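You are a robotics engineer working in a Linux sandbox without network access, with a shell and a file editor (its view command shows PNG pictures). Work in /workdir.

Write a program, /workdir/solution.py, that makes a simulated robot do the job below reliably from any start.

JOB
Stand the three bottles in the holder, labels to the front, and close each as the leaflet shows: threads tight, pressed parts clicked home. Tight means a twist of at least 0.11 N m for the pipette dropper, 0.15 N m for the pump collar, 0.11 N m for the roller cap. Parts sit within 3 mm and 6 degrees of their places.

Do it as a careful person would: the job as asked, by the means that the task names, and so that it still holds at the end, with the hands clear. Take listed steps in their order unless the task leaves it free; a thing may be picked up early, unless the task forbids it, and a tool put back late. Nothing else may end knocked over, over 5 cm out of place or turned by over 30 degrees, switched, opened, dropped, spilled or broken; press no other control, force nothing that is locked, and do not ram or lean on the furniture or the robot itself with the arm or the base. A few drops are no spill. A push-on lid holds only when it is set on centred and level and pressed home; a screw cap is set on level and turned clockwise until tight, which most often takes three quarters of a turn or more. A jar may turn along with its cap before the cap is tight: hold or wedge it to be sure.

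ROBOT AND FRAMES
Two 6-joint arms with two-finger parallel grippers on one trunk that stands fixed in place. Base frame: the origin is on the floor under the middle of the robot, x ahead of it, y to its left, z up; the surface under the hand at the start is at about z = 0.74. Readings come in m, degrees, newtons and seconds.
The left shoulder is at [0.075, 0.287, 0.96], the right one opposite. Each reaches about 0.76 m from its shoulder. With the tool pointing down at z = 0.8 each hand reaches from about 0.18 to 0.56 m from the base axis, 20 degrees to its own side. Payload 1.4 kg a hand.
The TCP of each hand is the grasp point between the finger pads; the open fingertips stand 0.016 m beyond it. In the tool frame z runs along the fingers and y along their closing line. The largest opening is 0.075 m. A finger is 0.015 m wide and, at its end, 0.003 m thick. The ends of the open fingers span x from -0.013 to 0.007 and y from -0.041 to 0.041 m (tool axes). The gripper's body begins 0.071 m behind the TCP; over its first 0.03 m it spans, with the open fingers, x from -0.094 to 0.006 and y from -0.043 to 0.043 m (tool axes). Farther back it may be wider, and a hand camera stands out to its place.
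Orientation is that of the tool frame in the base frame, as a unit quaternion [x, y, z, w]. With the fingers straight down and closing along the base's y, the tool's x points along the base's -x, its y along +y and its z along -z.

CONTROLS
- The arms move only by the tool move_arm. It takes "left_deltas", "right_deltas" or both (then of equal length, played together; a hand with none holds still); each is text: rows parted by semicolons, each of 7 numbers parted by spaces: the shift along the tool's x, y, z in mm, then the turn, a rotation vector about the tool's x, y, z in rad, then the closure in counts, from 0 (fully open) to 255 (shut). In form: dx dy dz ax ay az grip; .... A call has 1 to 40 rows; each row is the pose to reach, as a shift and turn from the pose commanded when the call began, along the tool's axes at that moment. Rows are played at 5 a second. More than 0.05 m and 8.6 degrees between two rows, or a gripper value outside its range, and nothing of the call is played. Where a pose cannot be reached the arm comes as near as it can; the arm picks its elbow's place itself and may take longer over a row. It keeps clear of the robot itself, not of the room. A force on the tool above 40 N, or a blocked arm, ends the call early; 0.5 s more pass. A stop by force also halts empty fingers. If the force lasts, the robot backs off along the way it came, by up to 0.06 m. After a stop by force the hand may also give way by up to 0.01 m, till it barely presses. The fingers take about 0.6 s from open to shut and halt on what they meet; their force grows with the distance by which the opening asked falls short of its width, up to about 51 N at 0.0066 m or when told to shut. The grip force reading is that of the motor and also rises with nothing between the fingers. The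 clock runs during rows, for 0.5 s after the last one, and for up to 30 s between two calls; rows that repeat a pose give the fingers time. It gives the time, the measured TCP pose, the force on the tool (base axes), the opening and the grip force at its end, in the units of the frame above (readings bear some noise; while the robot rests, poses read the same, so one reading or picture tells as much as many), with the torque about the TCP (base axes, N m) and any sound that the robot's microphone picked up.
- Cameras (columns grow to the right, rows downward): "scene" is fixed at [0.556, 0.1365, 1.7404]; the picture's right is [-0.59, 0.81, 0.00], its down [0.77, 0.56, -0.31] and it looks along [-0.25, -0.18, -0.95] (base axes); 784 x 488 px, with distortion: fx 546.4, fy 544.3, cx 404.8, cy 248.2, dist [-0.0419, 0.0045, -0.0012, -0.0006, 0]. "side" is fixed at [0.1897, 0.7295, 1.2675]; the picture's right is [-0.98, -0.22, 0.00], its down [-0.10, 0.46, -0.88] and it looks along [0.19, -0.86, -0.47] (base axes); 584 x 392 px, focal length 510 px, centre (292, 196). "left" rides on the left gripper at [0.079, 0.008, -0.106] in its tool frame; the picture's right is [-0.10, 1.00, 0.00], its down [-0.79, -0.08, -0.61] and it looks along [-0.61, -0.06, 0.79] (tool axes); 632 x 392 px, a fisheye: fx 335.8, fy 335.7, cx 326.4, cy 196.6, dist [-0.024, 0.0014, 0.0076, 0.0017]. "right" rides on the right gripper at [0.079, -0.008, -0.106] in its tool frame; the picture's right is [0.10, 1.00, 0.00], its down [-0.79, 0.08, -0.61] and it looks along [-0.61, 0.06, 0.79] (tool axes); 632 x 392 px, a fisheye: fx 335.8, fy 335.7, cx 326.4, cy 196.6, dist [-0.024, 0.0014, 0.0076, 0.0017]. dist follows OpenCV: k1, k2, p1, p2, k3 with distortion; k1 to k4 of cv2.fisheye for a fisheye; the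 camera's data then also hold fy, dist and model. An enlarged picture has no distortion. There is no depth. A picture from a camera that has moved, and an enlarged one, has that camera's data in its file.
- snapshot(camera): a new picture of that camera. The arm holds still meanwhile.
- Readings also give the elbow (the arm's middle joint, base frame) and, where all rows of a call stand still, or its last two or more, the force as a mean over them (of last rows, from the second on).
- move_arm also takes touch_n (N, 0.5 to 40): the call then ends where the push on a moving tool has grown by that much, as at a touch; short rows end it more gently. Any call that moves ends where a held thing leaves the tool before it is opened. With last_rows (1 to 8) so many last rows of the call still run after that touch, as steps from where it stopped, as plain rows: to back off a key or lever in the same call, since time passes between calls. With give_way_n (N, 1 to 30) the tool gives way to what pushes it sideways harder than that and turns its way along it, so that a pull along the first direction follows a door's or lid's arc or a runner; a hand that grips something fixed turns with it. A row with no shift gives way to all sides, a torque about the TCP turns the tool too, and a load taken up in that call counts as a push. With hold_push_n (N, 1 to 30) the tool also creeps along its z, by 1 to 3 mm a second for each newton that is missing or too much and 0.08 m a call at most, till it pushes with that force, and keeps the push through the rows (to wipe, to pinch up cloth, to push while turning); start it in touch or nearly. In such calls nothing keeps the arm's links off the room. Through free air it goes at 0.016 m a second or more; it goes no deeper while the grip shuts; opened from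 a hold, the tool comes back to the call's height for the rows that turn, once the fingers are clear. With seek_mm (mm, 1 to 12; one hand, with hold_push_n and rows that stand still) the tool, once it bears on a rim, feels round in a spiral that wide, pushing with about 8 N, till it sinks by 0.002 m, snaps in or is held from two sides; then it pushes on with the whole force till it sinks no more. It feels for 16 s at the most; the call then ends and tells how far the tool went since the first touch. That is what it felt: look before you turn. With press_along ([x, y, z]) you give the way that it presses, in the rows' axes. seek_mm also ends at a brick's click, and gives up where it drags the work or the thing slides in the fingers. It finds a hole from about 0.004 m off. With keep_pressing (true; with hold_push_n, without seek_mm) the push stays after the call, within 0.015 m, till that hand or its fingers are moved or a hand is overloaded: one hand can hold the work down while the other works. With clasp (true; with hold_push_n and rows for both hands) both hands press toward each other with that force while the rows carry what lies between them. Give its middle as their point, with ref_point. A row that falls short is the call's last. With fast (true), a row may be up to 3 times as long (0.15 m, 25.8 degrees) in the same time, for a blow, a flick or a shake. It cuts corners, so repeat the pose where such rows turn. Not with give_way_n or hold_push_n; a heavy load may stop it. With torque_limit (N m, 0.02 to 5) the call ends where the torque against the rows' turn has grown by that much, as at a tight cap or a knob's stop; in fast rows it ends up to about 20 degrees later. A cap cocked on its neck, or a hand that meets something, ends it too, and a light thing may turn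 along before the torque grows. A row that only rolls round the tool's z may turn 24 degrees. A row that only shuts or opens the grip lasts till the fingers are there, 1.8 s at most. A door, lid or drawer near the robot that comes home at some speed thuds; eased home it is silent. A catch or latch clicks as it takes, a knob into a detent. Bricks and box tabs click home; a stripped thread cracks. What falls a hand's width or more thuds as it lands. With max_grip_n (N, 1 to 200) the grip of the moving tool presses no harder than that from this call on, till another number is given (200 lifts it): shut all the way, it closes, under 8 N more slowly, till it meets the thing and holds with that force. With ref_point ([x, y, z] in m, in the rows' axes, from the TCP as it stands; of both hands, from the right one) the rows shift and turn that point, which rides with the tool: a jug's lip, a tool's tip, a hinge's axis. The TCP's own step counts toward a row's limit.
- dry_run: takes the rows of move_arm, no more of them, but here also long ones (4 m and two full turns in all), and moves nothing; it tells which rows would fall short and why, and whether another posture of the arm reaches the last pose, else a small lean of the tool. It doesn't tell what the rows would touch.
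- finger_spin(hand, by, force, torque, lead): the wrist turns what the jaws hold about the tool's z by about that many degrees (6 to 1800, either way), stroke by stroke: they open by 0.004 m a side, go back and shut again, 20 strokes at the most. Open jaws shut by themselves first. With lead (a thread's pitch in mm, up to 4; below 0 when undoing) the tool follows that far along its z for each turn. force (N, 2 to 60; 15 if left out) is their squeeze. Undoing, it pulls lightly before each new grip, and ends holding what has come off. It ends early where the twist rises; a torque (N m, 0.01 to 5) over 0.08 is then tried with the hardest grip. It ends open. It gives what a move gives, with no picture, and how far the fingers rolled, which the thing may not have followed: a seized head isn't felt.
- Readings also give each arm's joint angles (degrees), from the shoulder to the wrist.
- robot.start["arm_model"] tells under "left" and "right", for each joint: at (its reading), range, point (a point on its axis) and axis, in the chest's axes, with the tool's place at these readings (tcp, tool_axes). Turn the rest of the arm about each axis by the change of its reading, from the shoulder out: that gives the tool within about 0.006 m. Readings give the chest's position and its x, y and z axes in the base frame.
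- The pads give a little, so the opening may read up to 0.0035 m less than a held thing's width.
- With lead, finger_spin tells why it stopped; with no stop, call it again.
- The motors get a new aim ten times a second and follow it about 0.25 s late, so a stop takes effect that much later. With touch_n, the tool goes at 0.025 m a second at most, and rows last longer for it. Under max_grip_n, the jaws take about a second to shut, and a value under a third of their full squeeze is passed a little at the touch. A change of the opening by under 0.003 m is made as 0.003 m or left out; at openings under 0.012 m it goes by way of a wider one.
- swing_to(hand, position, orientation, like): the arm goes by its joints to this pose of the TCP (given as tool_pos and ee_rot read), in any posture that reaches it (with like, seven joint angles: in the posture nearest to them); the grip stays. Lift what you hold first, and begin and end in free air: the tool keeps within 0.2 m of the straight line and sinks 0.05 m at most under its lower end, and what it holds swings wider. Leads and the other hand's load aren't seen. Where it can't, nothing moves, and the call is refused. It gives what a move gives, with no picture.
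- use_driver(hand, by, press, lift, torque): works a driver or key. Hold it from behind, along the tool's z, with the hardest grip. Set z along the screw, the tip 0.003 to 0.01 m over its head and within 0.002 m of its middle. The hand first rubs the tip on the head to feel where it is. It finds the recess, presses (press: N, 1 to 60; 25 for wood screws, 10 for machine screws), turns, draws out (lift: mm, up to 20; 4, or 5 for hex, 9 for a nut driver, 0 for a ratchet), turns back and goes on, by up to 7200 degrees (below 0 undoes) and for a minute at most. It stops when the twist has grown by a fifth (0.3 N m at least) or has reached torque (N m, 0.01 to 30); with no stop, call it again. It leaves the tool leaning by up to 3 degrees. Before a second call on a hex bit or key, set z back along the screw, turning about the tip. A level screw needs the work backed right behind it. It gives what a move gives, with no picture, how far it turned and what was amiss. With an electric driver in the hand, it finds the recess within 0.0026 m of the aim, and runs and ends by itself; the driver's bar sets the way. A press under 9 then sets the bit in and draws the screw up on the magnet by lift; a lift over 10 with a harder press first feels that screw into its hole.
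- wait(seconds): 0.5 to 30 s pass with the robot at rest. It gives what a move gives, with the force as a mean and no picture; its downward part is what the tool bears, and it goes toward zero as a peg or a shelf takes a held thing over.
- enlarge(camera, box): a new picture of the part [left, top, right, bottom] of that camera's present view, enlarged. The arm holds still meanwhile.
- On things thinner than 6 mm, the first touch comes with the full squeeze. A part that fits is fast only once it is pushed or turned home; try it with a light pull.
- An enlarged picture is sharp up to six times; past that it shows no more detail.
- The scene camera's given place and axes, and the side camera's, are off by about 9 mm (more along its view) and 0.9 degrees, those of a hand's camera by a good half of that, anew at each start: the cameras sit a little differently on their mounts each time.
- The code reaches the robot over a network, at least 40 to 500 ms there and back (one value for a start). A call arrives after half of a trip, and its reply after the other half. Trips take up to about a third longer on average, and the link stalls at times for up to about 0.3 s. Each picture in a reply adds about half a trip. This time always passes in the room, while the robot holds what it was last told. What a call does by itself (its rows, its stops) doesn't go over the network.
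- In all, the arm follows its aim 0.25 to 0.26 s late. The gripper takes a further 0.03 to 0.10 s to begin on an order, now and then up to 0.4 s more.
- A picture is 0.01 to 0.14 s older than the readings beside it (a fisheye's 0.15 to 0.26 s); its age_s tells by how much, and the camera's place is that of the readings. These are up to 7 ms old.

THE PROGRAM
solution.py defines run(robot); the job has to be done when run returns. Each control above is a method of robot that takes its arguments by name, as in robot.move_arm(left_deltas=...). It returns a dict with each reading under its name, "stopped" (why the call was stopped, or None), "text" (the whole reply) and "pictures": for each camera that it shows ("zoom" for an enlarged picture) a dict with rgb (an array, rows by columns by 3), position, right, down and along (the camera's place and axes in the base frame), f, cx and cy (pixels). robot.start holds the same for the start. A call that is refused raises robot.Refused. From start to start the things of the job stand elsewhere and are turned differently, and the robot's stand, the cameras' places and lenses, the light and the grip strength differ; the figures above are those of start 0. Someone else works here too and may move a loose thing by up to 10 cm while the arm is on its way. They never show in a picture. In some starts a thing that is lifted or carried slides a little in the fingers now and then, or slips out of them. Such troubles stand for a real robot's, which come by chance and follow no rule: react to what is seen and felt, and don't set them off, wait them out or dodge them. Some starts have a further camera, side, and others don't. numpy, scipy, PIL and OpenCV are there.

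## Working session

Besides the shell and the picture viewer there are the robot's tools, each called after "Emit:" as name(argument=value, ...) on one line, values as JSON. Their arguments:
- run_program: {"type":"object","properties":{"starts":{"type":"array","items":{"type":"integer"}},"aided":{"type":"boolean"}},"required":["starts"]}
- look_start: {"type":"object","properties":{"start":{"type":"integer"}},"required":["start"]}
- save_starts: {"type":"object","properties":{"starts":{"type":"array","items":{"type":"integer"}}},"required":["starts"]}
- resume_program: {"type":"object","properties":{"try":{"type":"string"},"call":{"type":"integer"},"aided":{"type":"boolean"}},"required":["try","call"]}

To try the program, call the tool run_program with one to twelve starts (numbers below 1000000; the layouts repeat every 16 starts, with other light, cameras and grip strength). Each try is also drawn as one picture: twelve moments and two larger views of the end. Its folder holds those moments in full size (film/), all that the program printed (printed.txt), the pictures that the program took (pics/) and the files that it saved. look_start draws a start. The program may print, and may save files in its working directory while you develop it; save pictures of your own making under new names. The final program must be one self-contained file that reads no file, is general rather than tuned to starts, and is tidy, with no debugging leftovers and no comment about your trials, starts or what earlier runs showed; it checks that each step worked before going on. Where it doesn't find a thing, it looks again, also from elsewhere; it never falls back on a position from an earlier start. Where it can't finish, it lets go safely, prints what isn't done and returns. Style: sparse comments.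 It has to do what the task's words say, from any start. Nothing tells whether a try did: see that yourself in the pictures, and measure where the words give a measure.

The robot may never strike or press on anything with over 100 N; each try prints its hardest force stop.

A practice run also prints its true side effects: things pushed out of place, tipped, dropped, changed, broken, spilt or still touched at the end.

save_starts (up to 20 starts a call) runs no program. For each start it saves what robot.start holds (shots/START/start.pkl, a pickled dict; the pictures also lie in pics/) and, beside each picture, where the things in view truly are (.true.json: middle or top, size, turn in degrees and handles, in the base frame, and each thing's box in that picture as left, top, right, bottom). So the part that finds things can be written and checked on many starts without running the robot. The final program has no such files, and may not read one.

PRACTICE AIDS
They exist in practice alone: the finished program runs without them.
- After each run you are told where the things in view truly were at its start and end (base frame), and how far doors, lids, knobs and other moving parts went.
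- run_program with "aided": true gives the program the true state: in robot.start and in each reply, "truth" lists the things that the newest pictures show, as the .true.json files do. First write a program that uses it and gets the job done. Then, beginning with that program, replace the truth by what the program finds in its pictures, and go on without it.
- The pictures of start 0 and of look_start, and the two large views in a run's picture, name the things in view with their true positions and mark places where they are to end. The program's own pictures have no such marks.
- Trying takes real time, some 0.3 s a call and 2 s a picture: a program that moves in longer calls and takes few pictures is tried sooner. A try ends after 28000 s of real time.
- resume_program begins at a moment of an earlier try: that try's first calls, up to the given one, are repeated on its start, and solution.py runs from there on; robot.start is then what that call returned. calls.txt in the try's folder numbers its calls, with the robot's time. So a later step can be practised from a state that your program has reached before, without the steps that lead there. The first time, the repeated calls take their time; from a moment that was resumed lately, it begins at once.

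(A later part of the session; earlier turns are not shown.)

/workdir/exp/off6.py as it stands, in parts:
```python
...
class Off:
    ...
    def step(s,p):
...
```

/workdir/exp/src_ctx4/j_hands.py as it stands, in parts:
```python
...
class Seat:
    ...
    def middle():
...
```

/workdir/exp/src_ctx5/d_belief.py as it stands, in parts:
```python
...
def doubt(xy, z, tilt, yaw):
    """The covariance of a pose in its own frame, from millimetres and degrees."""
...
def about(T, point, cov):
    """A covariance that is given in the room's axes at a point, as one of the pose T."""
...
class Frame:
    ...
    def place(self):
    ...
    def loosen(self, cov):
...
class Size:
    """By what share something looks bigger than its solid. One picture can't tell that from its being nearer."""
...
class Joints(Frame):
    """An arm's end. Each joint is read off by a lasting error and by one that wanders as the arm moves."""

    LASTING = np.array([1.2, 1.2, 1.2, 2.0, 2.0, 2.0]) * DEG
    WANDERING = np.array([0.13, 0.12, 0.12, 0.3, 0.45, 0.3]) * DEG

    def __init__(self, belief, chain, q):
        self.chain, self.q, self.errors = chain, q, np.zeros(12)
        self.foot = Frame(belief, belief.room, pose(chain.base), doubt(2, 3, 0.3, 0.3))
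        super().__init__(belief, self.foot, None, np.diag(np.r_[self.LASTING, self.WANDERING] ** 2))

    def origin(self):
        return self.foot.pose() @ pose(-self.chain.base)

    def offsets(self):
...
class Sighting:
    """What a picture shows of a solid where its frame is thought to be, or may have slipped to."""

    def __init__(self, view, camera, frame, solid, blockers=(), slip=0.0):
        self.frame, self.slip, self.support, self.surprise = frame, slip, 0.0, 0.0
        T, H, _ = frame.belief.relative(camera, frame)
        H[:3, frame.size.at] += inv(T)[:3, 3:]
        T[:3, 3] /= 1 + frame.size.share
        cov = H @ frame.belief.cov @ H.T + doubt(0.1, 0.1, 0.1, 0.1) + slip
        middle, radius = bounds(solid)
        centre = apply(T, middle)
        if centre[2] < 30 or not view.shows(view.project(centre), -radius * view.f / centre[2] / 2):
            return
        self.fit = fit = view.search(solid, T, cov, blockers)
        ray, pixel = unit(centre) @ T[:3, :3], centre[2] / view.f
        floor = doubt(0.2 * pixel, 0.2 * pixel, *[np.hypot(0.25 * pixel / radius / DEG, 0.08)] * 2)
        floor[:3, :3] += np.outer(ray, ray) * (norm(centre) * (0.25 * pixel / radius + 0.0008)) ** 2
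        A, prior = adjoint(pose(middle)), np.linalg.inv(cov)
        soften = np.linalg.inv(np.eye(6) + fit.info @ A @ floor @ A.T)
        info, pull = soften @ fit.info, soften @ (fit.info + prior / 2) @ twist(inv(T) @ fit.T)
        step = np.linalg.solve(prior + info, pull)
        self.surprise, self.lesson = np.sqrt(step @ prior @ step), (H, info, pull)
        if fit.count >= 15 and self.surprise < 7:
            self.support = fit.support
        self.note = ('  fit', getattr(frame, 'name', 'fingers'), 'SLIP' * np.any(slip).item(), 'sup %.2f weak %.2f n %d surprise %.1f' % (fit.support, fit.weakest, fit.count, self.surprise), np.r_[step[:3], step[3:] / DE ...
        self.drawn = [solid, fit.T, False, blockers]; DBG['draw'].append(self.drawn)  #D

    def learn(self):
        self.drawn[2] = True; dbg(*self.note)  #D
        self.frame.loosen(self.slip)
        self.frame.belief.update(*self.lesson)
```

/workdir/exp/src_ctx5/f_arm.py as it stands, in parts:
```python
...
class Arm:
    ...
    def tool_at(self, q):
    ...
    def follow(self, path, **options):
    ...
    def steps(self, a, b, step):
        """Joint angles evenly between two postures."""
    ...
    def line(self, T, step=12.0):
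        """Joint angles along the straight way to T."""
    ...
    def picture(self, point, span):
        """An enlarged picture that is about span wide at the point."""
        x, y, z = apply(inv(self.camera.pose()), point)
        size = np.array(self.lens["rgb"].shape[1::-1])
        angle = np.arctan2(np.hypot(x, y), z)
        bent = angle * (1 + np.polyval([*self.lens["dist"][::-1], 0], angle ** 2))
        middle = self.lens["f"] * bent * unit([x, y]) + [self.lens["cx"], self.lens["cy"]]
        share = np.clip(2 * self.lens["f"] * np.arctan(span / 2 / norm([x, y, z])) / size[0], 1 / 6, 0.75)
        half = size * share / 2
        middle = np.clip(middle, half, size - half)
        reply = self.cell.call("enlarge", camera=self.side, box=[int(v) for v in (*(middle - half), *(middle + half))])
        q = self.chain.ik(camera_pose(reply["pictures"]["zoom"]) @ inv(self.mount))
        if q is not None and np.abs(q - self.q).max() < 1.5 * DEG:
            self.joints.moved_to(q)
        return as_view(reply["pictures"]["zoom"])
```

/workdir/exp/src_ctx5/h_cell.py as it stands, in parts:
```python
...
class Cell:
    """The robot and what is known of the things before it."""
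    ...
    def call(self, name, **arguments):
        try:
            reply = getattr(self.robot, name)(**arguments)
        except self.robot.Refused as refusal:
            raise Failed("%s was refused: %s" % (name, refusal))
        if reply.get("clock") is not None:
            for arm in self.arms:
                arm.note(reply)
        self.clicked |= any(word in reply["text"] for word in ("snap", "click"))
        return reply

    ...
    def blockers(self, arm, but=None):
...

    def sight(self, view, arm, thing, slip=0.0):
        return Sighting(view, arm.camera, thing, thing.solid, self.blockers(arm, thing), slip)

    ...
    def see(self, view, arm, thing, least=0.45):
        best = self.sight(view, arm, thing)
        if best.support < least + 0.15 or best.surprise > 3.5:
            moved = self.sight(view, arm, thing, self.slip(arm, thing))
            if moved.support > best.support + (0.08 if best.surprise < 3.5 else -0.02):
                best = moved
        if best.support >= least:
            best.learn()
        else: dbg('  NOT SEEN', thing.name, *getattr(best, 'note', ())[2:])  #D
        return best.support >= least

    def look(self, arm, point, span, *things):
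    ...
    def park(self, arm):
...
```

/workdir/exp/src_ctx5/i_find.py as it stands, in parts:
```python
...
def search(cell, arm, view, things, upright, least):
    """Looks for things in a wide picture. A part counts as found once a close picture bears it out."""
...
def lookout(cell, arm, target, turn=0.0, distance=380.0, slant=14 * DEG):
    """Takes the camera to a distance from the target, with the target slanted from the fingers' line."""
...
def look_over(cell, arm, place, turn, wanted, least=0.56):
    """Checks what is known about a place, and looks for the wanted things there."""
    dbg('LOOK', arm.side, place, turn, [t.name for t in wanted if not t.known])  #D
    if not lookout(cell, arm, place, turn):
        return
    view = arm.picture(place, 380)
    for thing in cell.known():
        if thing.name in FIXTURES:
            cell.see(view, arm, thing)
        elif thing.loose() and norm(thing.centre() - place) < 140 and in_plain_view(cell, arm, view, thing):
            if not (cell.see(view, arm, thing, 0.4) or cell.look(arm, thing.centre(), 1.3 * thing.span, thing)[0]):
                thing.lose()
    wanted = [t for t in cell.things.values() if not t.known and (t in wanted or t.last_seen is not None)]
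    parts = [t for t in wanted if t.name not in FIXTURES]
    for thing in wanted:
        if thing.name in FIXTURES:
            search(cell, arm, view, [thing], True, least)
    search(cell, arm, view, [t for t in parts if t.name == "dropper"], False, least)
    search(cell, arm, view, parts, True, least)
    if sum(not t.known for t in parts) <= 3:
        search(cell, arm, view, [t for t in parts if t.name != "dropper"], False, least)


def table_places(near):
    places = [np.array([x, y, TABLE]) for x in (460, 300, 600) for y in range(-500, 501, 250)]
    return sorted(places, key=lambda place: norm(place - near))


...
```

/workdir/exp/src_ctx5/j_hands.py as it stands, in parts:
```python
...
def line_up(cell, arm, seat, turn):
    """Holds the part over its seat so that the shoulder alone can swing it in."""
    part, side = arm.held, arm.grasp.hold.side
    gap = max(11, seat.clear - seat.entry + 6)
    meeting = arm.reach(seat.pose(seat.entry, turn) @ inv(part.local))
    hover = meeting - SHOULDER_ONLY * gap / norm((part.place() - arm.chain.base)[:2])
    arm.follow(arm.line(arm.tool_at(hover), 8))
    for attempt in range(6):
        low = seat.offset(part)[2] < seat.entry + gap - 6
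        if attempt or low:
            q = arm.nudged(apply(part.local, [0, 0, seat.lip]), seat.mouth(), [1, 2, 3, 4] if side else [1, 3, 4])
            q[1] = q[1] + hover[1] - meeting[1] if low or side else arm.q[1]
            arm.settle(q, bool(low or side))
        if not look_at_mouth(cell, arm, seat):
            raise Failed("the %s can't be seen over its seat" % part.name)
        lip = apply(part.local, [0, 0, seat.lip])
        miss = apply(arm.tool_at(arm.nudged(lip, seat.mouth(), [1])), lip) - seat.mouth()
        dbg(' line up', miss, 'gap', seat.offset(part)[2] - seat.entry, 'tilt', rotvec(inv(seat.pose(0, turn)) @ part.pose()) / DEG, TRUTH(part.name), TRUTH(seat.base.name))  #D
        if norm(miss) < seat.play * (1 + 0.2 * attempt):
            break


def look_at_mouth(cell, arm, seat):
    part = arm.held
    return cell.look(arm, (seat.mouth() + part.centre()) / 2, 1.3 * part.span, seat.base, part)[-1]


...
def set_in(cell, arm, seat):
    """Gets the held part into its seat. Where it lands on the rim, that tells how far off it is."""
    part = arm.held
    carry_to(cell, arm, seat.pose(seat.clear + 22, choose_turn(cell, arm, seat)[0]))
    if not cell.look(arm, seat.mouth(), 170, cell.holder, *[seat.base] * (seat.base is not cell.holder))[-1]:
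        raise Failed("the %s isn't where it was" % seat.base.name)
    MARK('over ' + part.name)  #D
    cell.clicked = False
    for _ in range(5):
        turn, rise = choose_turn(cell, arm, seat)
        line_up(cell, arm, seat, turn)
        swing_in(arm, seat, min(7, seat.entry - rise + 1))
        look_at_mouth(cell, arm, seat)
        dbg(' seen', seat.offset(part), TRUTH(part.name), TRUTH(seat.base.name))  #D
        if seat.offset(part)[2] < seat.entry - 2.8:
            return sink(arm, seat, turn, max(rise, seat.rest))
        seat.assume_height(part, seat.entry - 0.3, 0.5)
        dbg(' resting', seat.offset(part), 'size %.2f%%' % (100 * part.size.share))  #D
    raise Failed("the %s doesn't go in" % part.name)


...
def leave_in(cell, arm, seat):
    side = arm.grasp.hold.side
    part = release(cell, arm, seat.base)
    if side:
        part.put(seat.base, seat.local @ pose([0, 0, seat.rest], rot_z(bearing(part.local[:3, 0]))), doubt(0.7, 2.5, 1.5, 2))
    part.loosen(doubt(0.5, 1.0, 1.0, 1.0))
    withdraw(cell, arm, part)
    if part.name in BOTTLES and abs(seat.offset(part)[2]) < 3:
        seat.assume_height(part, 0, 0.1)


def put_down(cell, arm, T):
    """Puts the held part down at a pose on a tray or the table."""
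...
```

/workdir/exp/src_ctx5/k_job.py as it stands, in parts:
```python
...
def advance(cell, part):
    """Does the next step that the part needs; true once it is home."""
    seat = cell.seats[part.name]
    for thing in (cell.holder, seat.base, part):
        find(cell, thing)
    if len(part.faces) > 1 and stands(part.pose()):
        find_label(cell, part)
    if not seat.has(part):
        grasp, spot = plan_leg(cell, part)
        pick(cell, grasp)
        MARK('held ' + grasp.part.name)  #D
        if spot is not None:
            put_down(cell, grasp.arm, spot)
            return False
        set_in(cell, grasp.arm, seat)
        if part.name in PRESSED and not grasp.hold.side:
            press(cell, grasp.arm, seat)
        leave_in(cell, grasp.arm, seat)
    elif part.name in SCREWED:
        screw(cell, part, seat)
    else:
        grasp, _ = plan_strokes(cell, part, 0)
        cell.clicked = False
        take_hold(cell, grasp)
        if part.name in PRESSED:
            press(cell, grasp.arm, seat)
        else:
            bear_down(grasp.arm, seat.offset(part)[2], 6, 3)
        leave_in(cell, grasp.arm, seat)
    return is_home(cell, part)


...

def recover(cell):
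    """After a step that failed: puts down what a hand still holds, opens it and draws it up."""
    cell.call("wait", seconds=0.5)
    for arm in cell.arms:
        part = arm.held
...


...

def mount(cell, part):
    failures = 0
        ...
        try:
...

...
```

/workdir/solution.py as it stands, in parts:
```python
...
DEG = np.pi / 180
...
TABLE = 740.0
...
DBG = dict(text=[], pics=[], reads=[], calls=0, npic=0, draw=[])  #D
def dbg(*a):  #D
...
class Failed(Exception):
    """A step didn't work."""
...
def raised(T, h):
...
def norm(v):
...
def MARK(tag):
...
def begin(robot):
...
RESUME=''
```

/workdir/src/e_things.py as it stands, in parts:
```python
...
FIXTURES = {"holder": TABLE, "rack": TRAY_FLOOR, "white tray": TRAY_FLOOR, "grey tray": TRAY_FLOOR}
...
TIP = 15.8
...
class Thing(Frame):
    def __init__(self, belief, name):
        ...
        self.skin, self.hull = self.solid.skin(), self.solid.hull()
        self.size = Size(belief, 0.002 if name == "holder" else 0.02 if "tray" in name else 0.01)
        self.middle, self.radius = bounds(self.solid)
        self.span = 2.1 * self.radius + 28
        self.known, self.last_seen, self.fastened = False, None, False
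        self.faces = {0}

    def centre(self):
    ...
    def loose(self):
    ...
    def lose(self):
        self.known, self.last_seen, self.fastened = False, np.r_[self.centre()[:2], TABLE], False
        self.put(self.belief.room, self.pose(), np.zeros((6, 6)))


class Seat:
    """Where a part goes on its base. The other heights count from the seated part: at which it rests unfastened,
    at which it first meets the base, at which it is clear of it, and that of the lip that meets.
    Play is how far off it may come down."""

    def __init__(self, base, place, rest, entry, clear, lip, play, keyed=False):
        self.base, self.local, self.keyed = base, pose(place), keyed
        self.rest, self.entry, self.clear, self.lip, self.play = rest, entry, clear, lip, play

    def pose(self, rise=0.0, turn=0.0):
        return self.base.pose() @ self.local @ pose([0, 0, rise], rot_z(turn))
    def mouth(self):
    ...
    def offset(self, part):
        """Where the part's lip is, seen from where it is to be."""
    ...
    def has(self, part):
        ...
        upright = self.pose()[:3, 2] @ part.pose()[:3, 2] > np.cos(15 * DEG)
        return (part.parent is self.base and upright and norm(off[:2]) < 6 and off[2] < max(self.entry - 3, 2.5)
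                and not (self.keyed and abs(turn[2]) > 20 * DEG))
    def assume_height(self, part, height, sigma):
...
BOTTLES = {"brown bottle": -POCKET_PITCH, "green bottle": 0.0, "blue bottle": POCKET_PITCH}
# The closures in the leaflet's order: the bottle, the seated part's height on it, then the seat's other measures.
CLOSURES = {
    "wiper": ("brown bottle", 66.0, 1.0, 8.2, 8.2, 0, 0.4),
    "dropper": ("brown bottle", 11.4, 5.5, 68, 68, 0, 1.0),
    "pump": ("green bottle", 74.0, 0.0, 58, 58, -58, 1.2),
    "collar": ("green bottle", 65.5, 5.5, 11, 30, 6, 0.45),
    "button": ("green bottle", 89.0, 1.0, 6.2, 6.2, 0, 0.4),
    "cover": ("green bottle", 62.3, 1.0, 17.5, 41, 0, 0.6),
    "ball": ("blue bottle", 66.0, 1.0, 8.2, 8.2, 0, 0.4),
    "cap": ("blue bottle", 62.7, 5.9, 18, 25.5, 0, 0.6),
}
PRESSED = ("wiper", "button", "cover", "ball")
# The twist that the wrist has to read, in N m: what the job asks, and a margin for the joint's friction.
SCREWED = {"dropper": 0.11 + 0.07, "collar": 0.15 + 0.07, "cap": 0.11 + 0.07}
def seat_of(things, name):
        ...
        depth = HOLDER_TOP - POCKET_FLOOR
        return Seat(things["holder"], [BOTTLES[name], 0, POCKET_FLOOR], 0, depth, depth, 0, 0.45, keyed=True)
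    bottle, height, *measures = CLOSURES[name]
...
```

View /workdir/v/a.jpg

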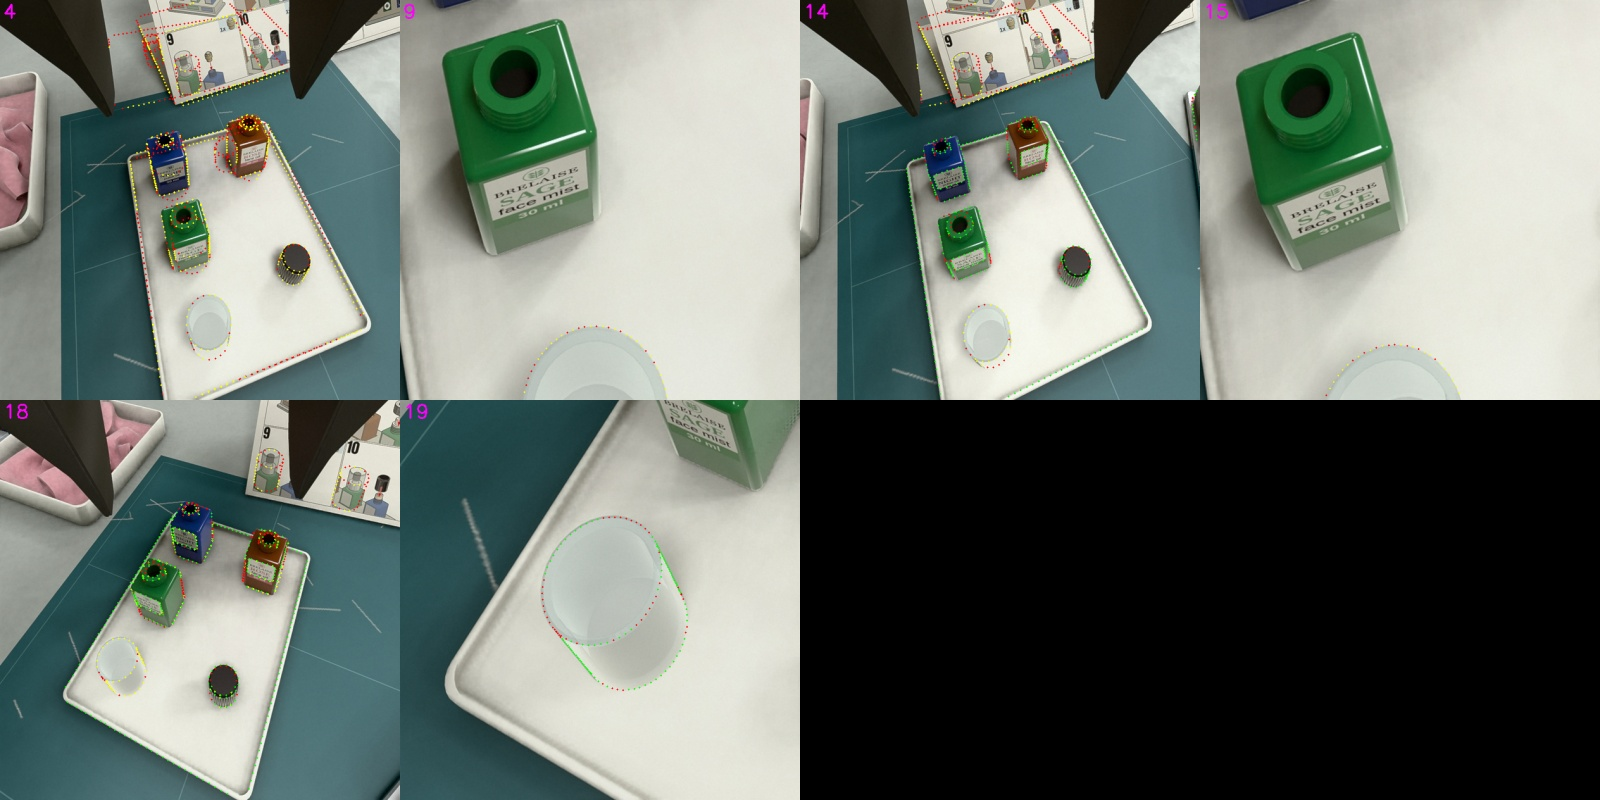

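```bash
cd /workdir && cat > /tmp/e2.py <<'EOF'
import sys,re; sys.path.insert(0,'/workdir')
from tools.ed import *
f='src/e_things.py'
sub(f,'''        self.size = Size(belief, 0.002 if name == "holder" else 0.02 if "tray" in name else 0.01)''',
'''        self.size = Size(belief, {"holder": 0.002, "rack": 0.01}.get(name, 0.02 if "tray" in name else 0.005))''')
sub(f,'''        self.known, self.last_seen, self.fastened = False, None, False
''','''        self.known = self.fastened = self.home = False
        self.last_seen = None
''')
sub(f,'''        self.known, self.last_seen, self.fastened = False, np.r_[self.centre()[:2], TABLE], False
''','''        self.known = self.fastened = self.home = False
        self.last_seen = np.r_[self.centre()[:2], TABLE]
''')
cut(f,'class Seat:','    def pose(self, rise','''class Seat:
    """Where a part goes on its base. The heights count from the seated part: at which it rests unfastened, first
    meets the base, is surely caught by it and is clear of it. Lip is the height on the part of the edge that
    meets, and play is how far off it may come down."""

    def __init__(self, base, place, rest, entry, caught, clear, lip, play, keyed=False):
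        self.base, self.local, self.keyed = base, pose(place), keyed
        self.rest, self.entry, self.caught, self.clear, self.lip, self.play = rest, entry, caught, clear, lip, play

''')
sub(f,'off[2] < max(self.entry - 3, 2.5)','off[2] < self.caught')
cut(f,'CLOSURES = {','PRESSED =','''CLOSURES = {
    "wiper": ("brown bottle", 66.0, 1.0, 8.2, 5.4, 8.2, 0, 0.4),
    "dropper": ("brown bottle", 11.4, 5.5, 68, 64, 68, 0, 1.0),
    "pump": ("green bottle", 74.0, 0.0, 58, 54, 58, -58, 1.2),
    "collar": ("green bottle", 65.5, 5.5, 11, 15, 30, 6, 0.45),
    "button": ("green bottle", 89.0, 1.0, 6.2, 3.4, 6.2, 0, 0.4),
    "cover": ("green bottle", 62.3, 1.0, 17.5, 14.7, 41, 0, 0.6),
    "ball": ("blue bottle", 66.0, 1.0, 8.2, 5.4, 8.2, 0, 0.4),
    "cap": ("blue bottle", 62.7, 5.9, 20, 15, 25.5, 0, 0.6),
}
''')
sub(f,'0, depth, depth, 0, 0.45','0, depth, depth - 3, depth, 0, 0.45')

f='src/d_belief.py'
sub(f,'''    WANDERING = np.array([0.13, 0.12, 0.12, 0.3, 0.45, 0.3]) * DEG
''','''    WANDERING = np.array([0.13, 0.12, 0.12, 0.3, 0.45, 0.3]) * DEG
    JOLT = np.diag(np.r_[np.zeros(6), 3 * WANDERING] ** 2)
''')
sub(f,'''    """What a picture shows of a solid where its frame is thought to be, or may have slipped to."""

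    def __init__(self, view, camera, frame, solid, blockers=(), slip=0.0):
        self.frame, self.slip, self.support, self.surprise = frame, slip, 0.0, 0.0''',
'''    """What a picture shows of a solid where its frame is thought to be. Slips are frames that may have moved
    unseen, each with a covariance."""

    def __init__(self, view, camera, frame, solid, blockers=(), slips=()):
        self.frame, self.slips, self.support, self.surprise = frame, slips, 0.0, 0.0''')
sub(f,'''doubt(0.1, 0.1, 0.1, 0.1) + slip
''','''doubt(0.1, 0.1, 0.1, 0.1)
        cov += sum(H[:, slipped.at] @ slip @ H[:, slipped.at].T for slipped, slip in slips)
''')
sub(f,'if fit.count >= 15 and','if fit.count >= (45 if slips else 15) and')
sub(f,"'SLIP' * np.any(slip).item()","'SLIP' * bool(slips)")
sub(f,'''        self.frame.loosen(self.slip)
''','''        for slipped, slip in self.slips:
            slipped.loosen(slip)
''')

f='src/h_cell.py'
cut(f,'    def sight(self','        if best.support < least + 0.15','''    def sight(self, view, arm, thing, slips=()):
        return Sighting(view, arm.camera, thing, thing.solid, self.blockers(arm, thing), slips)

    def slip(self, arm, thing):
        """How a thing may have moved unseen."""
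        if thing is arm.held:
            in_hand = np.diag(np.array([4, 0.3, 4, 2 * DEG, 9 * DEG, 2 * DEG]) ** 2)
            return about(thing.local, np.array([0, 0, TIP - 3]), in_hand) + doubt(0, 0, 0, 7)
        if thing.name in FIXTURES:
            return doubt(1, 0, 0, 0.5) if thing is self.holder else doubt(3, 0, 0, 1.5)
        if thing.loose():
            cov = doubt(4, 1.5, 5, 8)
        else:
            cov = doubt(0.4, 0, 0.4, 1) if thing.home else doubt(0.5, 2.5, 1.5, 1)
        return about(thing.pose(), thing.centre(), cov)

    def see(self, view, arm, thing, least=0.45):
        best = self.sight(view, arm, thing)
''')
sub(f,'''            moved = self.sight(view, arm, thing, self.slip(arm, thing))
''','''            slips = [(thing, self.slip(arm, thing))] + [(arm.joints, Joints.JOLT)] * (thing is not arm.held)
            moved = self.sight(view, arm, thing, slips)
''')
sub(f,'''        self.clicked |= any(word in reply["text"] for word in ("snap", "click"))''',
'''        heard = reply["text"].partition("heard")[2]
        self.clicked |= "snap" in heard or "click" in heard''')

f='src/f_arm.py'
sub(f,'''        middle = np.clip(middle, half, size - half)
''','''        middle = np.clip(middle, [half[0], 8], size - [half[0], 8])
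        half[1] = min(half[1], middle[1], size[1] - middle[1])
''')

f='src/i_find.py'
cut(f,'''    for thing in wanted:
        if thing.name in FIXTURES:''','def table_places','''    fixtures = [t for t in wanted if t.name in FIXTURES]
    for thing in fixtures:
        search(cell, arm, view, [thing], True, least)
    search(cell, arm, view, [t for t in parts if t.name == "dropper"], False, least)
    search(cell, arm, view, parts, True, least)
    if sum(not t.known for t in parts) <= 3:
        search(cell, arm, view, [t for t in parts if t.name != "dropper"], False, least)
    if any(t.known for t in parts):
        search(cell, arm, view, fixtures, True, least)


''')

f='src/j_hands.py'
sub(f,'''    arm.follow(arm.line(arm.tool_at(hover), 8))
    for attempt in range(6):''','''    arm.follow(arm.line(arm.tool_at(hover), 8))
    blind = 0
    for attempt in range(6):''')
sub(f,'''        if not look_at_mouth(cell, arm, seat):
            raise Failed("the %s can't be seen over its seat" % part.name)
''','''        blind = 0 if look_at_mouth(cell, arm, seat) else blind + 1
        if blind > 1:
            raise Failed("the %s can't be seen over its seat" % part.name)
''')
sub(f,'''        if norm(miss) < seat.play * (1 + 0.2 * attempt):''','''        if norm(miss) < seat.play * (1 + 0.2 * attempt) and not blind:''')
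sub(f,'''    return cell.look(arm, (seat.mouth() + part.centre()) / 2, 1.3 * part.span, seat.base, part)[-1]''',
'''    return all(cell.look(arm, (seat.mouth() + part.centre()) / 2, 1.3 * part.span, seat.base, part))''')
sub(f,'min(7, seat.entry - rise + 1))','min(max(7, seat.entry - seat.caught + 4), seat.entry - rise + 1))')
sub(f,'if seat.offset(part)[2] < seat.entry - 2.8:','if seat.offset(part)[2] < seat.caught or cell.clicked:')

f='src/k_job.py'
sub(f,'seat.offset(part)[2] < seat.entry - 2.8','seat.offset(part)[2] < seat.caught')
sub(f,'"""Does the next step that the part needs; true once it is home."""','"""Does the next step that the part needs."""')
sub(f,'''            put_down(cell, grasp.arm, spot)
            return False
''','''            return put_down(cell, grasp.arm, spot)
''')
cut(f,'''    return is_home(cell, part)''','def recover','''    part.home = is_home(cell, part)
    if part.home:
        seat.assume_height(part, 0, 0.2)


def is_home(cell, part):
    seat = cell.seats[part.name]
    needs_fastening = part.name in PRESSED or part.name in SCREWED
    return part.known and seat.has(part) and seat.offset(part)[2] < 3 and (part.fastened or not needs_fastening)


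''')
cut(f,'def mount(',None,'''def attempt(cell, step, *arguments):
    """Runs a step; if it fails, gets the hands free and returns the trouble."""
    try:
        step(cell, *arguments)
    except Failed as trouble:
        dbg('TROUBLE', trouble)  #D
        for _ in range(3):
            with suppress(Failed):
                recover(cell)
                break
        return trouble


def comes_after(name):
    """The parts that have to be home before this one goes on."""
    if name in BOTTLES:
        return []
    bottle, order = CLOSURES[name][0], list(CLOSURES)
    return [bottle] + [other for other in order[:order.index(name)] if CLOSURES[other][0] == bottle]


def work(cell, patience, troubles):
    """Keeps doing the next step of the first part that isn't home and can go on."""
    while True:
        ready = [name for name in patience if patience[name] > 0 and not cell.things[name].home
                 and all(cell.things[other].home for other in comes_after(name))]
        if not ready:
            return
        MARK(ready[0])  #D
        trouble = attempt(cell, advance, cell.things[ready[0]])
        patience[ready[0]] -= np.inf if isinstance(trouble, Lost) else 2 if trouble else 1
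        if trouble:
            troubles[ready[0]] = trouble


def inspect(cell):
    """Looks once more at the bottles and what tops them, from a second side where the first leaves a doubt."""
    tops = {bottle: cell.things[name] for name, (bottle, *_) in CLOSURES.items() if cell.things[name].home}
    unsure = list(tops.values())
    for turn, arm in ((turn, arm) for turn in (0, 0.8, -0.8) for arm in cell.arms):
        if unsure and lookout(cell, arm, raised(cell.holder.pose(), 70)[:3, 3], turn, 260, 28 * DEG):
            cell.look(arm, cell.holder.place(), 260, cell.holder)
            unsure = [part for part in unsure if not (
                all(cell.look(arm, part.centre(), part.span + 60, part.parent, part)) and is_home(cell, part))]
    for part in unsure:
        part.lose()


def run(robot):
    cell = Cell(robot)
    patience, troubles = dict.fromkeys([*BOTTLES, *CLOSURES], 18), {}
    attempt(cell, survey)
    work(cell, patience, troubles)
    attempt(cell, inspect)
    work(cell, patience, troubles)
    for arm in cell.arms:
        attempt(cell, Cell.park, arm)
    for name in patience:
        if not cell.things[name].home:
            print("Not done: the %s (%s)." % (name, troubles.get(name, "it didn't get home")))
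''')
EOF
python3 /tmp/e2.py && cat > exp/m3.py <<'EOF'
class Enough(Exception): pass
_attempt=attempt
def attempt(cell,step,*a):
    t=_attempt(cell,step,*a)
    if t:
        DBG['troubles']=DBG.get('troubles',0)+1;print('[%d]'%DBG['calls'],t)
        if DBG['troubles']>=MAXTROUBLE: raise Enough()
    return t
def run(robot):
    c=begin(robot);DBG['keep']=KEEP
    P={n:18 for n in(*BOTTLES,*CLOSURES) if ONLY is None or n in ONLY};tr={}
    todo=[('survey',lambda:attempt(c,survey))]*(not RESUME)+[('work',lambda:work(c,P,tr)),('inspect',lambda:attempt(c,inspect)),('work2',lambda:work(c,P,tr))]
    steps(c,*todo,('park',lambda:[c.park(a) for a in c.arms]))
    print('not home',[n for n in P if not c.things[n].home],'t=%.0f'%DBG.get('clock',0))
KEEP=True
ONLY=None
MAXTROUBLE=6
EOF
python3 tools/mk.py exp/m3.py && python3 -m pyflakes solution.py 2>/dev/null | head; du -sh runs/018_start13 runs/018_start13/log.pkl; df -h /workdir | tail -1
```

```text
327M	runs/018_start13
/dev/vda        252G  2.9G   79G   4% /
```

```bash
cd /workdir && python3 - <<'EOF'
import sys; sys.path.insert(0,'/workdir')
from tools.ed import *
sub('src/j_hands.py','''    if part.name in BOTTLES and abs(seat.offset(part)[2]) < 3:
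        seat.assume_height(part, 0, 0.1)
''','')
EOF
python3 tools/mk.py exp/m3.py
```

```text
(no output)
```

Emit:
run_program(starts=[32,35,36,39,45,47], aided=true)

```text
start 32: the program ran to its end; ended at 965 s after 491 calls; force stops 0; side effects: none; picture: runs/019_start32/film.png
truly, at the start (base frame, m): capping holder middle [0.39, -0.1, 0.758], turned -134.0 degrees; dropper show bottle middle [0.471, 0.17, 0.781], turned -86.0 degrees; spray show bottle middle [0.395, 0.249, 0.781], turned -86.0 degrees; roller show bottle middle [0.47, 0.254, 0.781], turned -86.0 degrees; spray pump middle [0.442, -0.356, 0.789], turned -90.0 degrees; neck wiper middle [0.375, -0.271, 0.75], turned -91.0 degrees; pipette dropper middle [0.362, -0.264, 0.756], turned -162.0 degrees; pump collar middle [0.375, -0.37, 0.751], turned -90.0 degrees; spray button middle [0.302, -0.32, 0.751], turned -90.0 degrees; spray cover middle [0.328, 0.244, 0.767], turned -86.0 degrees; roller ball middle [0.375, -0.32, 0.755], turned -90.0 degrees; roller cap middle [0.356, 0.162, 0.759], turned -86.0 degrees; show bottle tray middle [0.403, 0.207, 0.745], turned -86.0 degrees; closure tray middle [0.37, -0.32, 0.774], turned -90.0 degrees; face cloth middle [0.546, 0.416, 0.758], its own corners [[0.644, 0.504, 0.756], [0.455, 0.505, 0.747], [0.446, 0.353, 0.747], [0.644, 0.326, 0.751]], 39% lying open; face cloth tray middle [0.545, 0.415, 0.76], turned -90.0 degrees
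truly, at the end (base frame, m): capping holder middle [0.39, -0.1, 0.758], turned -134.0 degrees; dropper show bottle middle [0.437, -0.056, 0.791], turned -136.0 degrees; spray show bottle middle [0.393, -0.102, 0.791], turned -134.0 degrees; roller show bottle middle [0.349, -0.149, 0.791], turned -136.0 degrees; spray pump middle [0.392, -0.102, 0.809], turned -33.0 degrees; neck wiper middle [0.437, -0.056, 0.827], turned -47.0 degrees; pipette dropper middle [0.437, -0.056, 0.815], turned 132.0 degrees; pump collar middle [0.393, -0.102, 0.827], turned -70.0 degrees; spray button middle [0.392, -0.102, 0.85], turned -55.0 degrees; spray cover middle [0.393, -0.102, 0.84], turned -122.0 degrees; roller ball middle [0.349, -0.149, 0.831], turned -66.0 degrees; roller cap middle [0.349, -0.149, 0.832], turned -112.0 degrees
not home [] t=965

start 35: the program ran to its end; ended at 672 s after 393 calls; force stops 0; side effects: none; picture: runs/019_start35/film.png
truly, at the start (base frame, m): capping holder middle [0.493, -0.075, 0.758], turned -154.0 degrees; dropper show bottle middle [0.609, 0.079, 0.781], turned -88.0 degrees; spray show bottle middle [0.536, 0.16, 0.781], turned -88.0 degrees; roller show bottle middle [0.611, 0.163, 0.781], turned -88.0 degrees; spray pump middle [0.605, -0.407, 0.789], turned -88.0 degrees; neck wiper middle [0.535, -0.323, 0.75], turned -88.0 degrees; pipette dropper middle [0.605, -0.28, 0.754], turned 151.0 degrees; pump collar middle [0.538, -0.423, 0.751], turned -88.0 degrees; spray button middle [0.464, -0.375, 0.751], turned -88.0 degrees; spray cover middle [0.469, 0.158, 0.767], turned -88.0 degrees; roller ball middle [0.537, -0.373, 0.755], turned -88.0 degrees; roller cap middle [0.494, 0.075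, 0.759], turned -88.0 degrees; closure tray middle [0.532, -0.373, 0.774], turned -88.0 degrees; show bottle tray middle [0.543, 0.119, 0.745], turned -88.0 degrees
truly, at the end (base frame, m): capping holder middle [0.493, -0.075, 0.758], turned -154.0 degrees; dropper show bottle middle [0.552, -0.05, 0.791], turned -153.0 degrees; spray show bottle middle [0.495, -0.078, 0.791], turned -154.0 degrees; roller show bottle middle [0.438, -0.107, 0.791], turned -154.0 degrees; spray pump middle [0.605, -0.407, 0.789], turned -88.0 degrees; neck wiper middle [0.552, -0.05, 0.828], turned -70.0 degrees; pipette dropper middle [0.605, -0.28, 0.754], turned 154.0 degrees; pump collar middle [0.538, -0.423, 0.751], turned -88.0 degrees; spray button middle [0.464, -0.375, 0.751], turned -88.0 degrees; spray cover middle [0.469, 0.158, 0.767], turned -88.0 degrees; roller ball middle [0.537, -0.373, 0.755], turned -88.0 degrees; roller cap middle [0.494, 0.075, 0.759], turned -88.0 degrees; show bottle tray middle [0.543, 0.119, 0.745], turned -88.0 degrees; closure tray middle [0.532, -0.373, 0.774], turned -88.0 degrees; show bottle leaflet middle [0.854, -0.229, 0.873], turned -78.0 degrees
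[114] the brown bottle doesn't go in
[284] the wiper doesn't go in
[324] the right arm was stopped: stopped in row 2 (right hand): the arm was blocked (hand on something outside); the commanded pose is now the measured one
[348] the right arm was stopped: stopped in row 2 (right hand): the arm was blocked (hand on something outside); the commanded pose is now the measured one
[367] the fingers don't get round the wiper
[393] the right arm was stopped: stopped in row 2 (right hand): the arm was blocked; the commanded pose is now the measured one
FAILED work Enough()
not home ['wiper', 'dropper', 'pump', 'collar', 'button', 'cover', 'ball', 'cap'] t=672

start 36: the program ran to its end; ended at 1334 s after 609 calls; force stops 0; side effects: none; picture: runs/019_start36/film.png
truly, at the start (base frame, m): capping holder middle [0.544, -0.163, 0.758], turned -22.0 degrees; dropper show bottle middle [0.587, 0.021, 0.781], turned -126.0 degrees; spray show bottle middle [0.579, 0.13, 0.781], turned -126.0 degrees; roller show bottle middle [0.64, 0.086, 0.781], turned -126.0 degrees; spray pump middle [0.602, -0.401, 0.789], turned -85.0 degrees; neck wiper middle [0.528, -0.322, 0.75], turned -85.0 degrees; pipette dropper middle [0.487, -0.451, 0.757], turned 82.0 degrees; pump collar middle [0.537, -0.421, 0.751], turned -85.0 degrees; spray button middle [0.46, -0.378, 0.751], turned -85.0 degrees; spray cover middle [0.525, 0.169, 0.767], turned -126.0 degrees; roller ball middle [0.532, -0.371, 0.755], turned -85.0 degrees; roller cap middle [0.494, 0.088, 0.759], turned -126.0 degrees; closure tray middle [0.527, -0.372, 0.774], turned -85.0 degrees
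truly, at the end (base frame, m): capping holder middle [0.544, -0.163, 0.758], turned -22.0 degrees; dropper show bottle middle [0.486, -0.135, 0.791], turned -24.0 degrees; spray show bottle middle [0.545, -0.159, 0.791], turned -22.0 degrees; roller show bottle middle [0.605, -0.183, 0.791], turned -24.0 degrees; spray pump middle [0.545, -0.16, 0.809], turned -75.0 degrees; neck wiper middle [0.486, -0.135, 0.827], turned -79.0 degrees; pipette dropper middle [0.486, -0.135, 0.815], turned 136.0 degrees; pump collar middle [0.545, -0.159, 0.827], turned -115.0 degrees; spray button middle [0.545, -0.16, 0.85], turned -58.0 degrees; spray cover middle [0.545, -0.159, 0.84], turned -157.0 degrees; roller ball middle [0.605, -0.183, 0.831], turned -78.0 degrees; roller cap middle [0.605, -0.183, 0.832], turned -149.0 degrees
[334] the fingers don't get round the collar
[472] the right arm was stopped: stopped in row 2 (right hand): the arm was blocked; the commanded pose is now the measured one
not home [] t=1334

start 39: the program ran to its end; ended at 1254 s after 599 calls; force stops 0; side effects: roller cap is still touched; roller bottle does not stay where it was left; picture: runs/019_start39/film.png
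truly, at the start (base frame, m): capping holder middle [0.461, -0.114, 0.758], turned -36.0 degrees; dropper show bottle middle [0.533, 0.044, 0.781], turned -92.0 degrees; spray show bottle middle [0.466, 0.13, 0.781], turned -92.0 degrees; roller show bottle middle [0.541, 0.127, 0.781], turned -92.0 degrees; spray pump middle [0.485, -0.381, 0.789], turned -91.0 degrees; neck wiper middle [0.42, -0.293, 0.75], turned -91.0 degrees; pipette dropper middle [0.345, -0.366, 0.756], turned 34.0 degrees; pump collar middle [0.418, -0.393, 0.751], turned -91.0 degrees; spray button middle [0.35, -0.34, 0.752], turned -91.0 degrees; spray cover middle [0.399, 0.132, 0.767], turned -92.0 degrees; roller ball middle [0.419, -0.343, 0.755], turned -91.0 degrees; roller cap middle [0.418, 0.047, 0.759], turned -92.0 degrees; closure tray middle [0.414, -0.343, 0.774], turned -91.0 degrees; show bottle tray middle [0.47, 0.088, 0.745], turned -92.0 degrees; face cloth middle [0.596, 0.366, 0.758], its own corners [[0.694, 0.454, 0.756], [0.505, 0.455, 0.747], [0.496, 0.303, 0.747], [0.694, 0.276, 0.751]], 39% lying open; face cloth tray middle [0.595, 0.365, 0.76], turned -90.0 degrees
truly, at the end (base frame, m): capping holder middle [0.461, -0.114, 0.758], turned -36.0 degrees; dropper show bottle middle [0.411, -0.074, 0.791], turned -38.0 degrees; spray show bottle middle [0.463, -0.111, 0.791], turned -35.0 degrees; roller show bottle middle [0.403, 0.014, 0.776], turned -34.0 degrees; spray pump middle [0.463, -0.111, 0.809], turned -45.0 degrees; neck wiper middle [0.411, -0.074, 0.827], turned -49.0 degrees; pipette dropper middle [0.411, -0.074, 0.815], turned -156.0 degrees; pump collar middle [0.463, -0.111, 0.827], turned -56.0 degrees; spray button middle [0.463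, -0.111, 0.85], turned -105.0 degrees; spray cover middle [0.463, -0.111, 0.84], turned -117.0 degrees; roller ball middle [0.426, 0.047, 0.772], turned -30.0 degrees; roller cap middle [0.43, 0.052, 0.772], turned 113.0 degrees; show bottle tray middle [0.47, 0.088, 0.745], turned -92.0 degrees; face cloth tray middle [0.595, 0.365, 0.76], turned -90.0 degrees; face cloth middle [0.596, 0.366, 0.758], its own corners [[0.694, 0.454, 0.756], [0.505, 0.455, 0.747], [0.496, 0.303, 0.747], [0.694, 0.276, 0.751]], 39% lying open; closure tray middle [0.414, -0.343, 0.774], turned -91.0 degrees
[172] the fingers don't get round the wiper
[519] the cap can't be seen over its seat
[549] the cap isn't where it should be
[573] the cap isn't where it should be
[586] the left arm can't reach
[599] the left arm can't reach
FAILED work Enough()
not home ['cap'] t=1254

start 45: the program ran to its end; ended at 811 s after 447 calls; force stops 0; side effects: none; picture: runs/019_start45/film.png
truly, at the start (base frame, m): capping holder middle [0.417, -0.061, 0.758], turned -34.0 degrees; dropper show bottle middle [0.506, 0.154, 0.781], turned -90.0 degrees; spray show bottle middle [0.437, 0.238, 0.781], turned -90.0 degrees; roller show bottle middle [0.512, 0.238, 0.781], turned -90.0 degrees; spray pump middle [0.494, -0.302, 0.789], turned -86.0 degrees; neck wiper middle [0.421, -0.221, 0.75], turned -86.0 degrees; pipette dropper middle [0.345, -0.335, 0.756], turned -32.0 degrees; pump collar middle [0.428, -0.321, 0.751], turned -86.0 degrees; spray button middle [0.352, -0.276, 0.751], turned -86.0 degrees; spray cover middle [0.37, 0.239, 0.767], turned -90.0 degrees; roller ball middle [0.424, -0.271, 0.755], turned -86.0 degrees; roller cap middle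 [0.391, 0.154, 0.759], turned -90.0 degrees; closure tray middle [0.419, -0.272, 0.774], turned -86.0 degrees; show bottle tray middle [0.441, 0.196, 0.745], turned -90.0 degrees; face cloth middle [0.596, 0.466, 0.758], its own corners [[0.694, 0.554, 0.756], [0.505, 0.555, 0.747], [0.496, 0.403, 0.747], [0.694, 0.376, 0.751]], 39% lying open; face cloth tray middle [0.595, 0.465, 0.76], turned -90.0 degrees
truly, at the end (base frame, m): capping holder middle [0.417, -0.061, 0.758], turned -34.0 degrees; dropper show bottle middle [0.366, -0.022, 0.791], turned -36.0 degrees; spray show bottle middle [0.419, -0.057, 0.791], turned -34.0 degrees; roller show bottle middle [0.473, -0.094, 0.791], turned -35.0 degrees; spray pump middle [0.419, -0.058, 0.809], turned -64.0 degrees; neck wiper middle [0.366, -0.022, 0.827], turned -53.0 degrees; pipette dropper middle [0.366, -0.022, 0.815], turned 50.0 degrees; pump collar middle [0.419, -0.057, 0.827], turned -60.0 degrees; spray button middle [0.419, -0.058, 0.85], turned -50.0 degrees; spray cover middle [0.419, -0.057, 0.84], turned -125.0 degrees; roller ball middle [0.473, -0.094, 0.831], turned -62.0 degrees; roller cap middle [0.473, -0.094, 0.832], turned -131.0 degrees
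not home [] t=811

start 47: the program ran to its end; ended at 998 s after 554 calls; force stops 0; side effects: none; picture: runs/019_start47/film.png
truly, at the start (base frame, m): capping holder middle [0.513, 0.033, 0.758], turned -66.0 degrees; dropper show bottle middle [0.577, 0.238, 0.781], turned -96.0 degrees; spray show bottle middle [0.515, 0.328, 0.781], turned -96.0 degrees; roller show bottle middle [0.59, 0.321, 0.781], turned -96.0 degrees; spray pump middle [0.538, -0.257, 0.789], turned -90.0 degrees; neck wiper middle [0.476, -0.166, 0.751], turned -71.0 degrees; pipette dropper middle [0.481, -0.142, 0.761], turned 31.0 degrees; pump collar middle [0.471, -0.271, 0.751], turned -90.0 degrees; spray button middle [0.398, -0.22, 0.751], turned -90.0 degrees; spray cover middle [0.448, 0.335, 0.767], turned -96.0 degrees; roller ball middle [0.471, -0.221, 0.755], turned -90.0 degrees; roller cap middle [0.462, 0.249, 0.759], turned -96.0 degrees; closure tray middle [0.466, -0.221, 0.774], turned -90.0 degrees
truly, at the end (base frame, m): capping holder middle [0.513, 0.033, 0.758], turned -66.0 degrees; dropper show bottle middle [0.49, 0.093, 0.791], turned -67.0 degrees; spray show bottle middle [0.516, 0.034, 0.791], turned -66.0 degrees; roller show bottle middle [0.542, -0.024, 0.791], turned -66.0 degrees; spray pump middle [0.516, 0.035, 0.809], turned -82.0 degrees; neck wiper middle [0.476, -0.166, 0.752], turned -72.0 degrees; pipette dropper middle [0.481, -0.142, 0.761], turned 31.0 degrees; pump collar middle [0.516, 0.034, 0.827], turned -70.0 degrees; spray button middle [0.516, 0.035, 0.85], turned -69.0 degrees; spray cover middle [0.516, 0.034, 0.84], turned -126.0 degrees; roller ball middle [0.407, -0.223, 0.755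], turned -89.0 degrees; roller cap middle [0.462, 0.249, 0.759], turned -96.0 degrees; closure tray middle [0.466, -0.22, 0.774], turned -90.0 degrees
[202] the wiper is nowhere to be seen
[213] the fingers missed the pump
[272] the collar sticks on its way in
[396] the button doesn't go in
[414] the fingers don't get round the button
[554] the ball doesn't go in
FAILED work Enough()
not home ['wiper', 'dropper', 'ball', 'cap'] t=998
```

```bash
cd /workdir; for s in 32 35 36 39 45 47; do echo "-- $s"; grep -E "=====|TROUBLE" runs/019_start$s/log.txt | grep -vE "held|over " | sed 's/===== //; s/ real [0-9]*//; s/ bottle//' | tr '\n' ';' | cut -c1-1400; echo; tail -1 runs/019_start$s/log.txt | cut -c1-80;  grep "===== end" runs/019_start$s/log.txt; done
```

```text
-- 32
[0] survey t=0;[34] work t=81;[34] brown t=81;[59] green t=127;[89] blue t=182;[118] wiper t=241;[135] wiper t=288;[169] dropper t=349;[200] dropper t=417;[237] pump t=492;[265] collar t=544;[286] collar t=579;[321] button t=645;[398] ball t=781;[427] cap t=832;[454] cap t=885;[484] inspect t=946;[490] work2 t=957;[490] park t=957;[491] end t=965;

[491] ===== end t=965 real 2219
[491] ===== end t=965 real 2219
-- 35
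[0] survey t=0;[30] work t=60;[30] brown t=60;[103] TROUBLE the brown doesn't go in;[114] brown t=215;[144] green t=264;[178] blue t=321;[206] wiper t=366;[273] TROUBLE the wiper doesn't go in;[284] wiper t=500;[316] TROUBLE the right arm was stopped: stopped in row 2 (right hand): the arm was blocked (hand on something outside); the commanded pose is now the measured one;[324] wiper t=558;[340] TROUBLE the right arm was stopped: stopped in row 2 (right hand): the arm was blocked (hand on something outside); the commanded pose is now the measured one;[348] wiper t=594;[363] TROUBLE the fingers don't get round the wiper;[367] wiper t=630;[385] TROUBLE the right arm was stopped: stopped in row 2 (right hand): the arm was blocked; the commanded pose is now the measured one;    if DBG['troubles']>=MAXTROUBLE: raise Enough();[393] end t=672;

[393] ===== end t=672 real 1583
[393] ===== end t=672 real 1583
-- 36
[0] survey t=0;[31] work t=110;[31] brown t=110;[62] green t=184;[80] green t=227;[109] blue t=289;[125] blue t=325;[153] wiper t=387;[194] dropper t=467;[222] dropper t=537;[253] pump t=605;[283] collar t=670;[306] collar t=715;[330] TROUBLE the fingers don't get round the collar;[334] collar t=787;[375] button t=874;[464] TROUBLE the right arm was stopped: stopped in row 2 (right hand): the arm was blocked; the commanded pose is now the measured one;[486] ball t=1091;[520] cap t=1156;[551] cap t=1220;[603] inspect t=1323;[608] work2 t=1326;[608] park t=1326;[609] end t=1334;

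[609] ===== end t=1334 real 3011
[609] ===== end t=1334 real 3011
-- 39
[0] survey t=0;[29] work t=70;[29] brown t=70;[64] green t=143;[124] blue t=263;[156] wiper t=337;[169] TROUBLE the fingers don't get round the wiper;[172] wiper t=378;[208] dropper t=441;[223] dropper t=472;[251] dropper t=532;[293] pump t=620;[321] collar t=672;[348] collar t=721;[383] button t=790;[438] ball t=882;[476] cap t=952;[519] cap t=1043;[538] TROUBLE the cap isn't where it should be;[549] cap t=1126;[561] TROUBLE the cap isn't where it should be;[573] cap t=1186;[574] TROUBLE the left arm can't reach;[586] cap t=1220;[587] TROUBLE the left arm can't reach;    if DBG['troubles']>=MAXTROUBLE: raise Enough();[599] end t=1254;

[599] ===== end t=1254 real 2904
[599] ===== end t=1254 real 2904
-- 45
[0] survey t=0;[30] work t=71;[30] brown t=71;[57] green t=118;[79] blue t=150;[105] wiper t=197;[135] dropper t=248;[156] dropper t=286;[187] pump t=351;[216] collar t=404;[245] collar t=453;[284] button t=528;[354] ball t=644;[383] cap t=691;[408] cap t=734;[440] inspect t=794;[446] work2 t=804;[446] park t=804;[447] end t=811;

[447] ===== end t=811 real 1875
[447] ===== end t=811 real 1875
-- 47
[0] survey t=0;[31] work t=81;[31] brown t=81;[56] green t=124;[82] blue t=166;[110] wiper t=212;[199] TROUBLE the wiper is nowhere to be seen;[202] pump t=387;[209] TROUBLE the fingers missed the pump;[213] pump t=409;[239] collar t=450;[265] TROUBLE the collar sticks on its way in;[272] collar t=506;[326] button t=604;[389] TROUBLE the button doesn't go in;[396] button t=723;[410] TROUBLE the fingers don't get round the button;[414] button t=767;[484] ball t=878;[543] TROUBLE the ball doesn't go in;    if DBG['troubles']>=MAXTROUBLE: raise Enough();[554] end t=998;

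[554] ===== end t=998 real 2269
[554] ===== end t=998 real 2269
```

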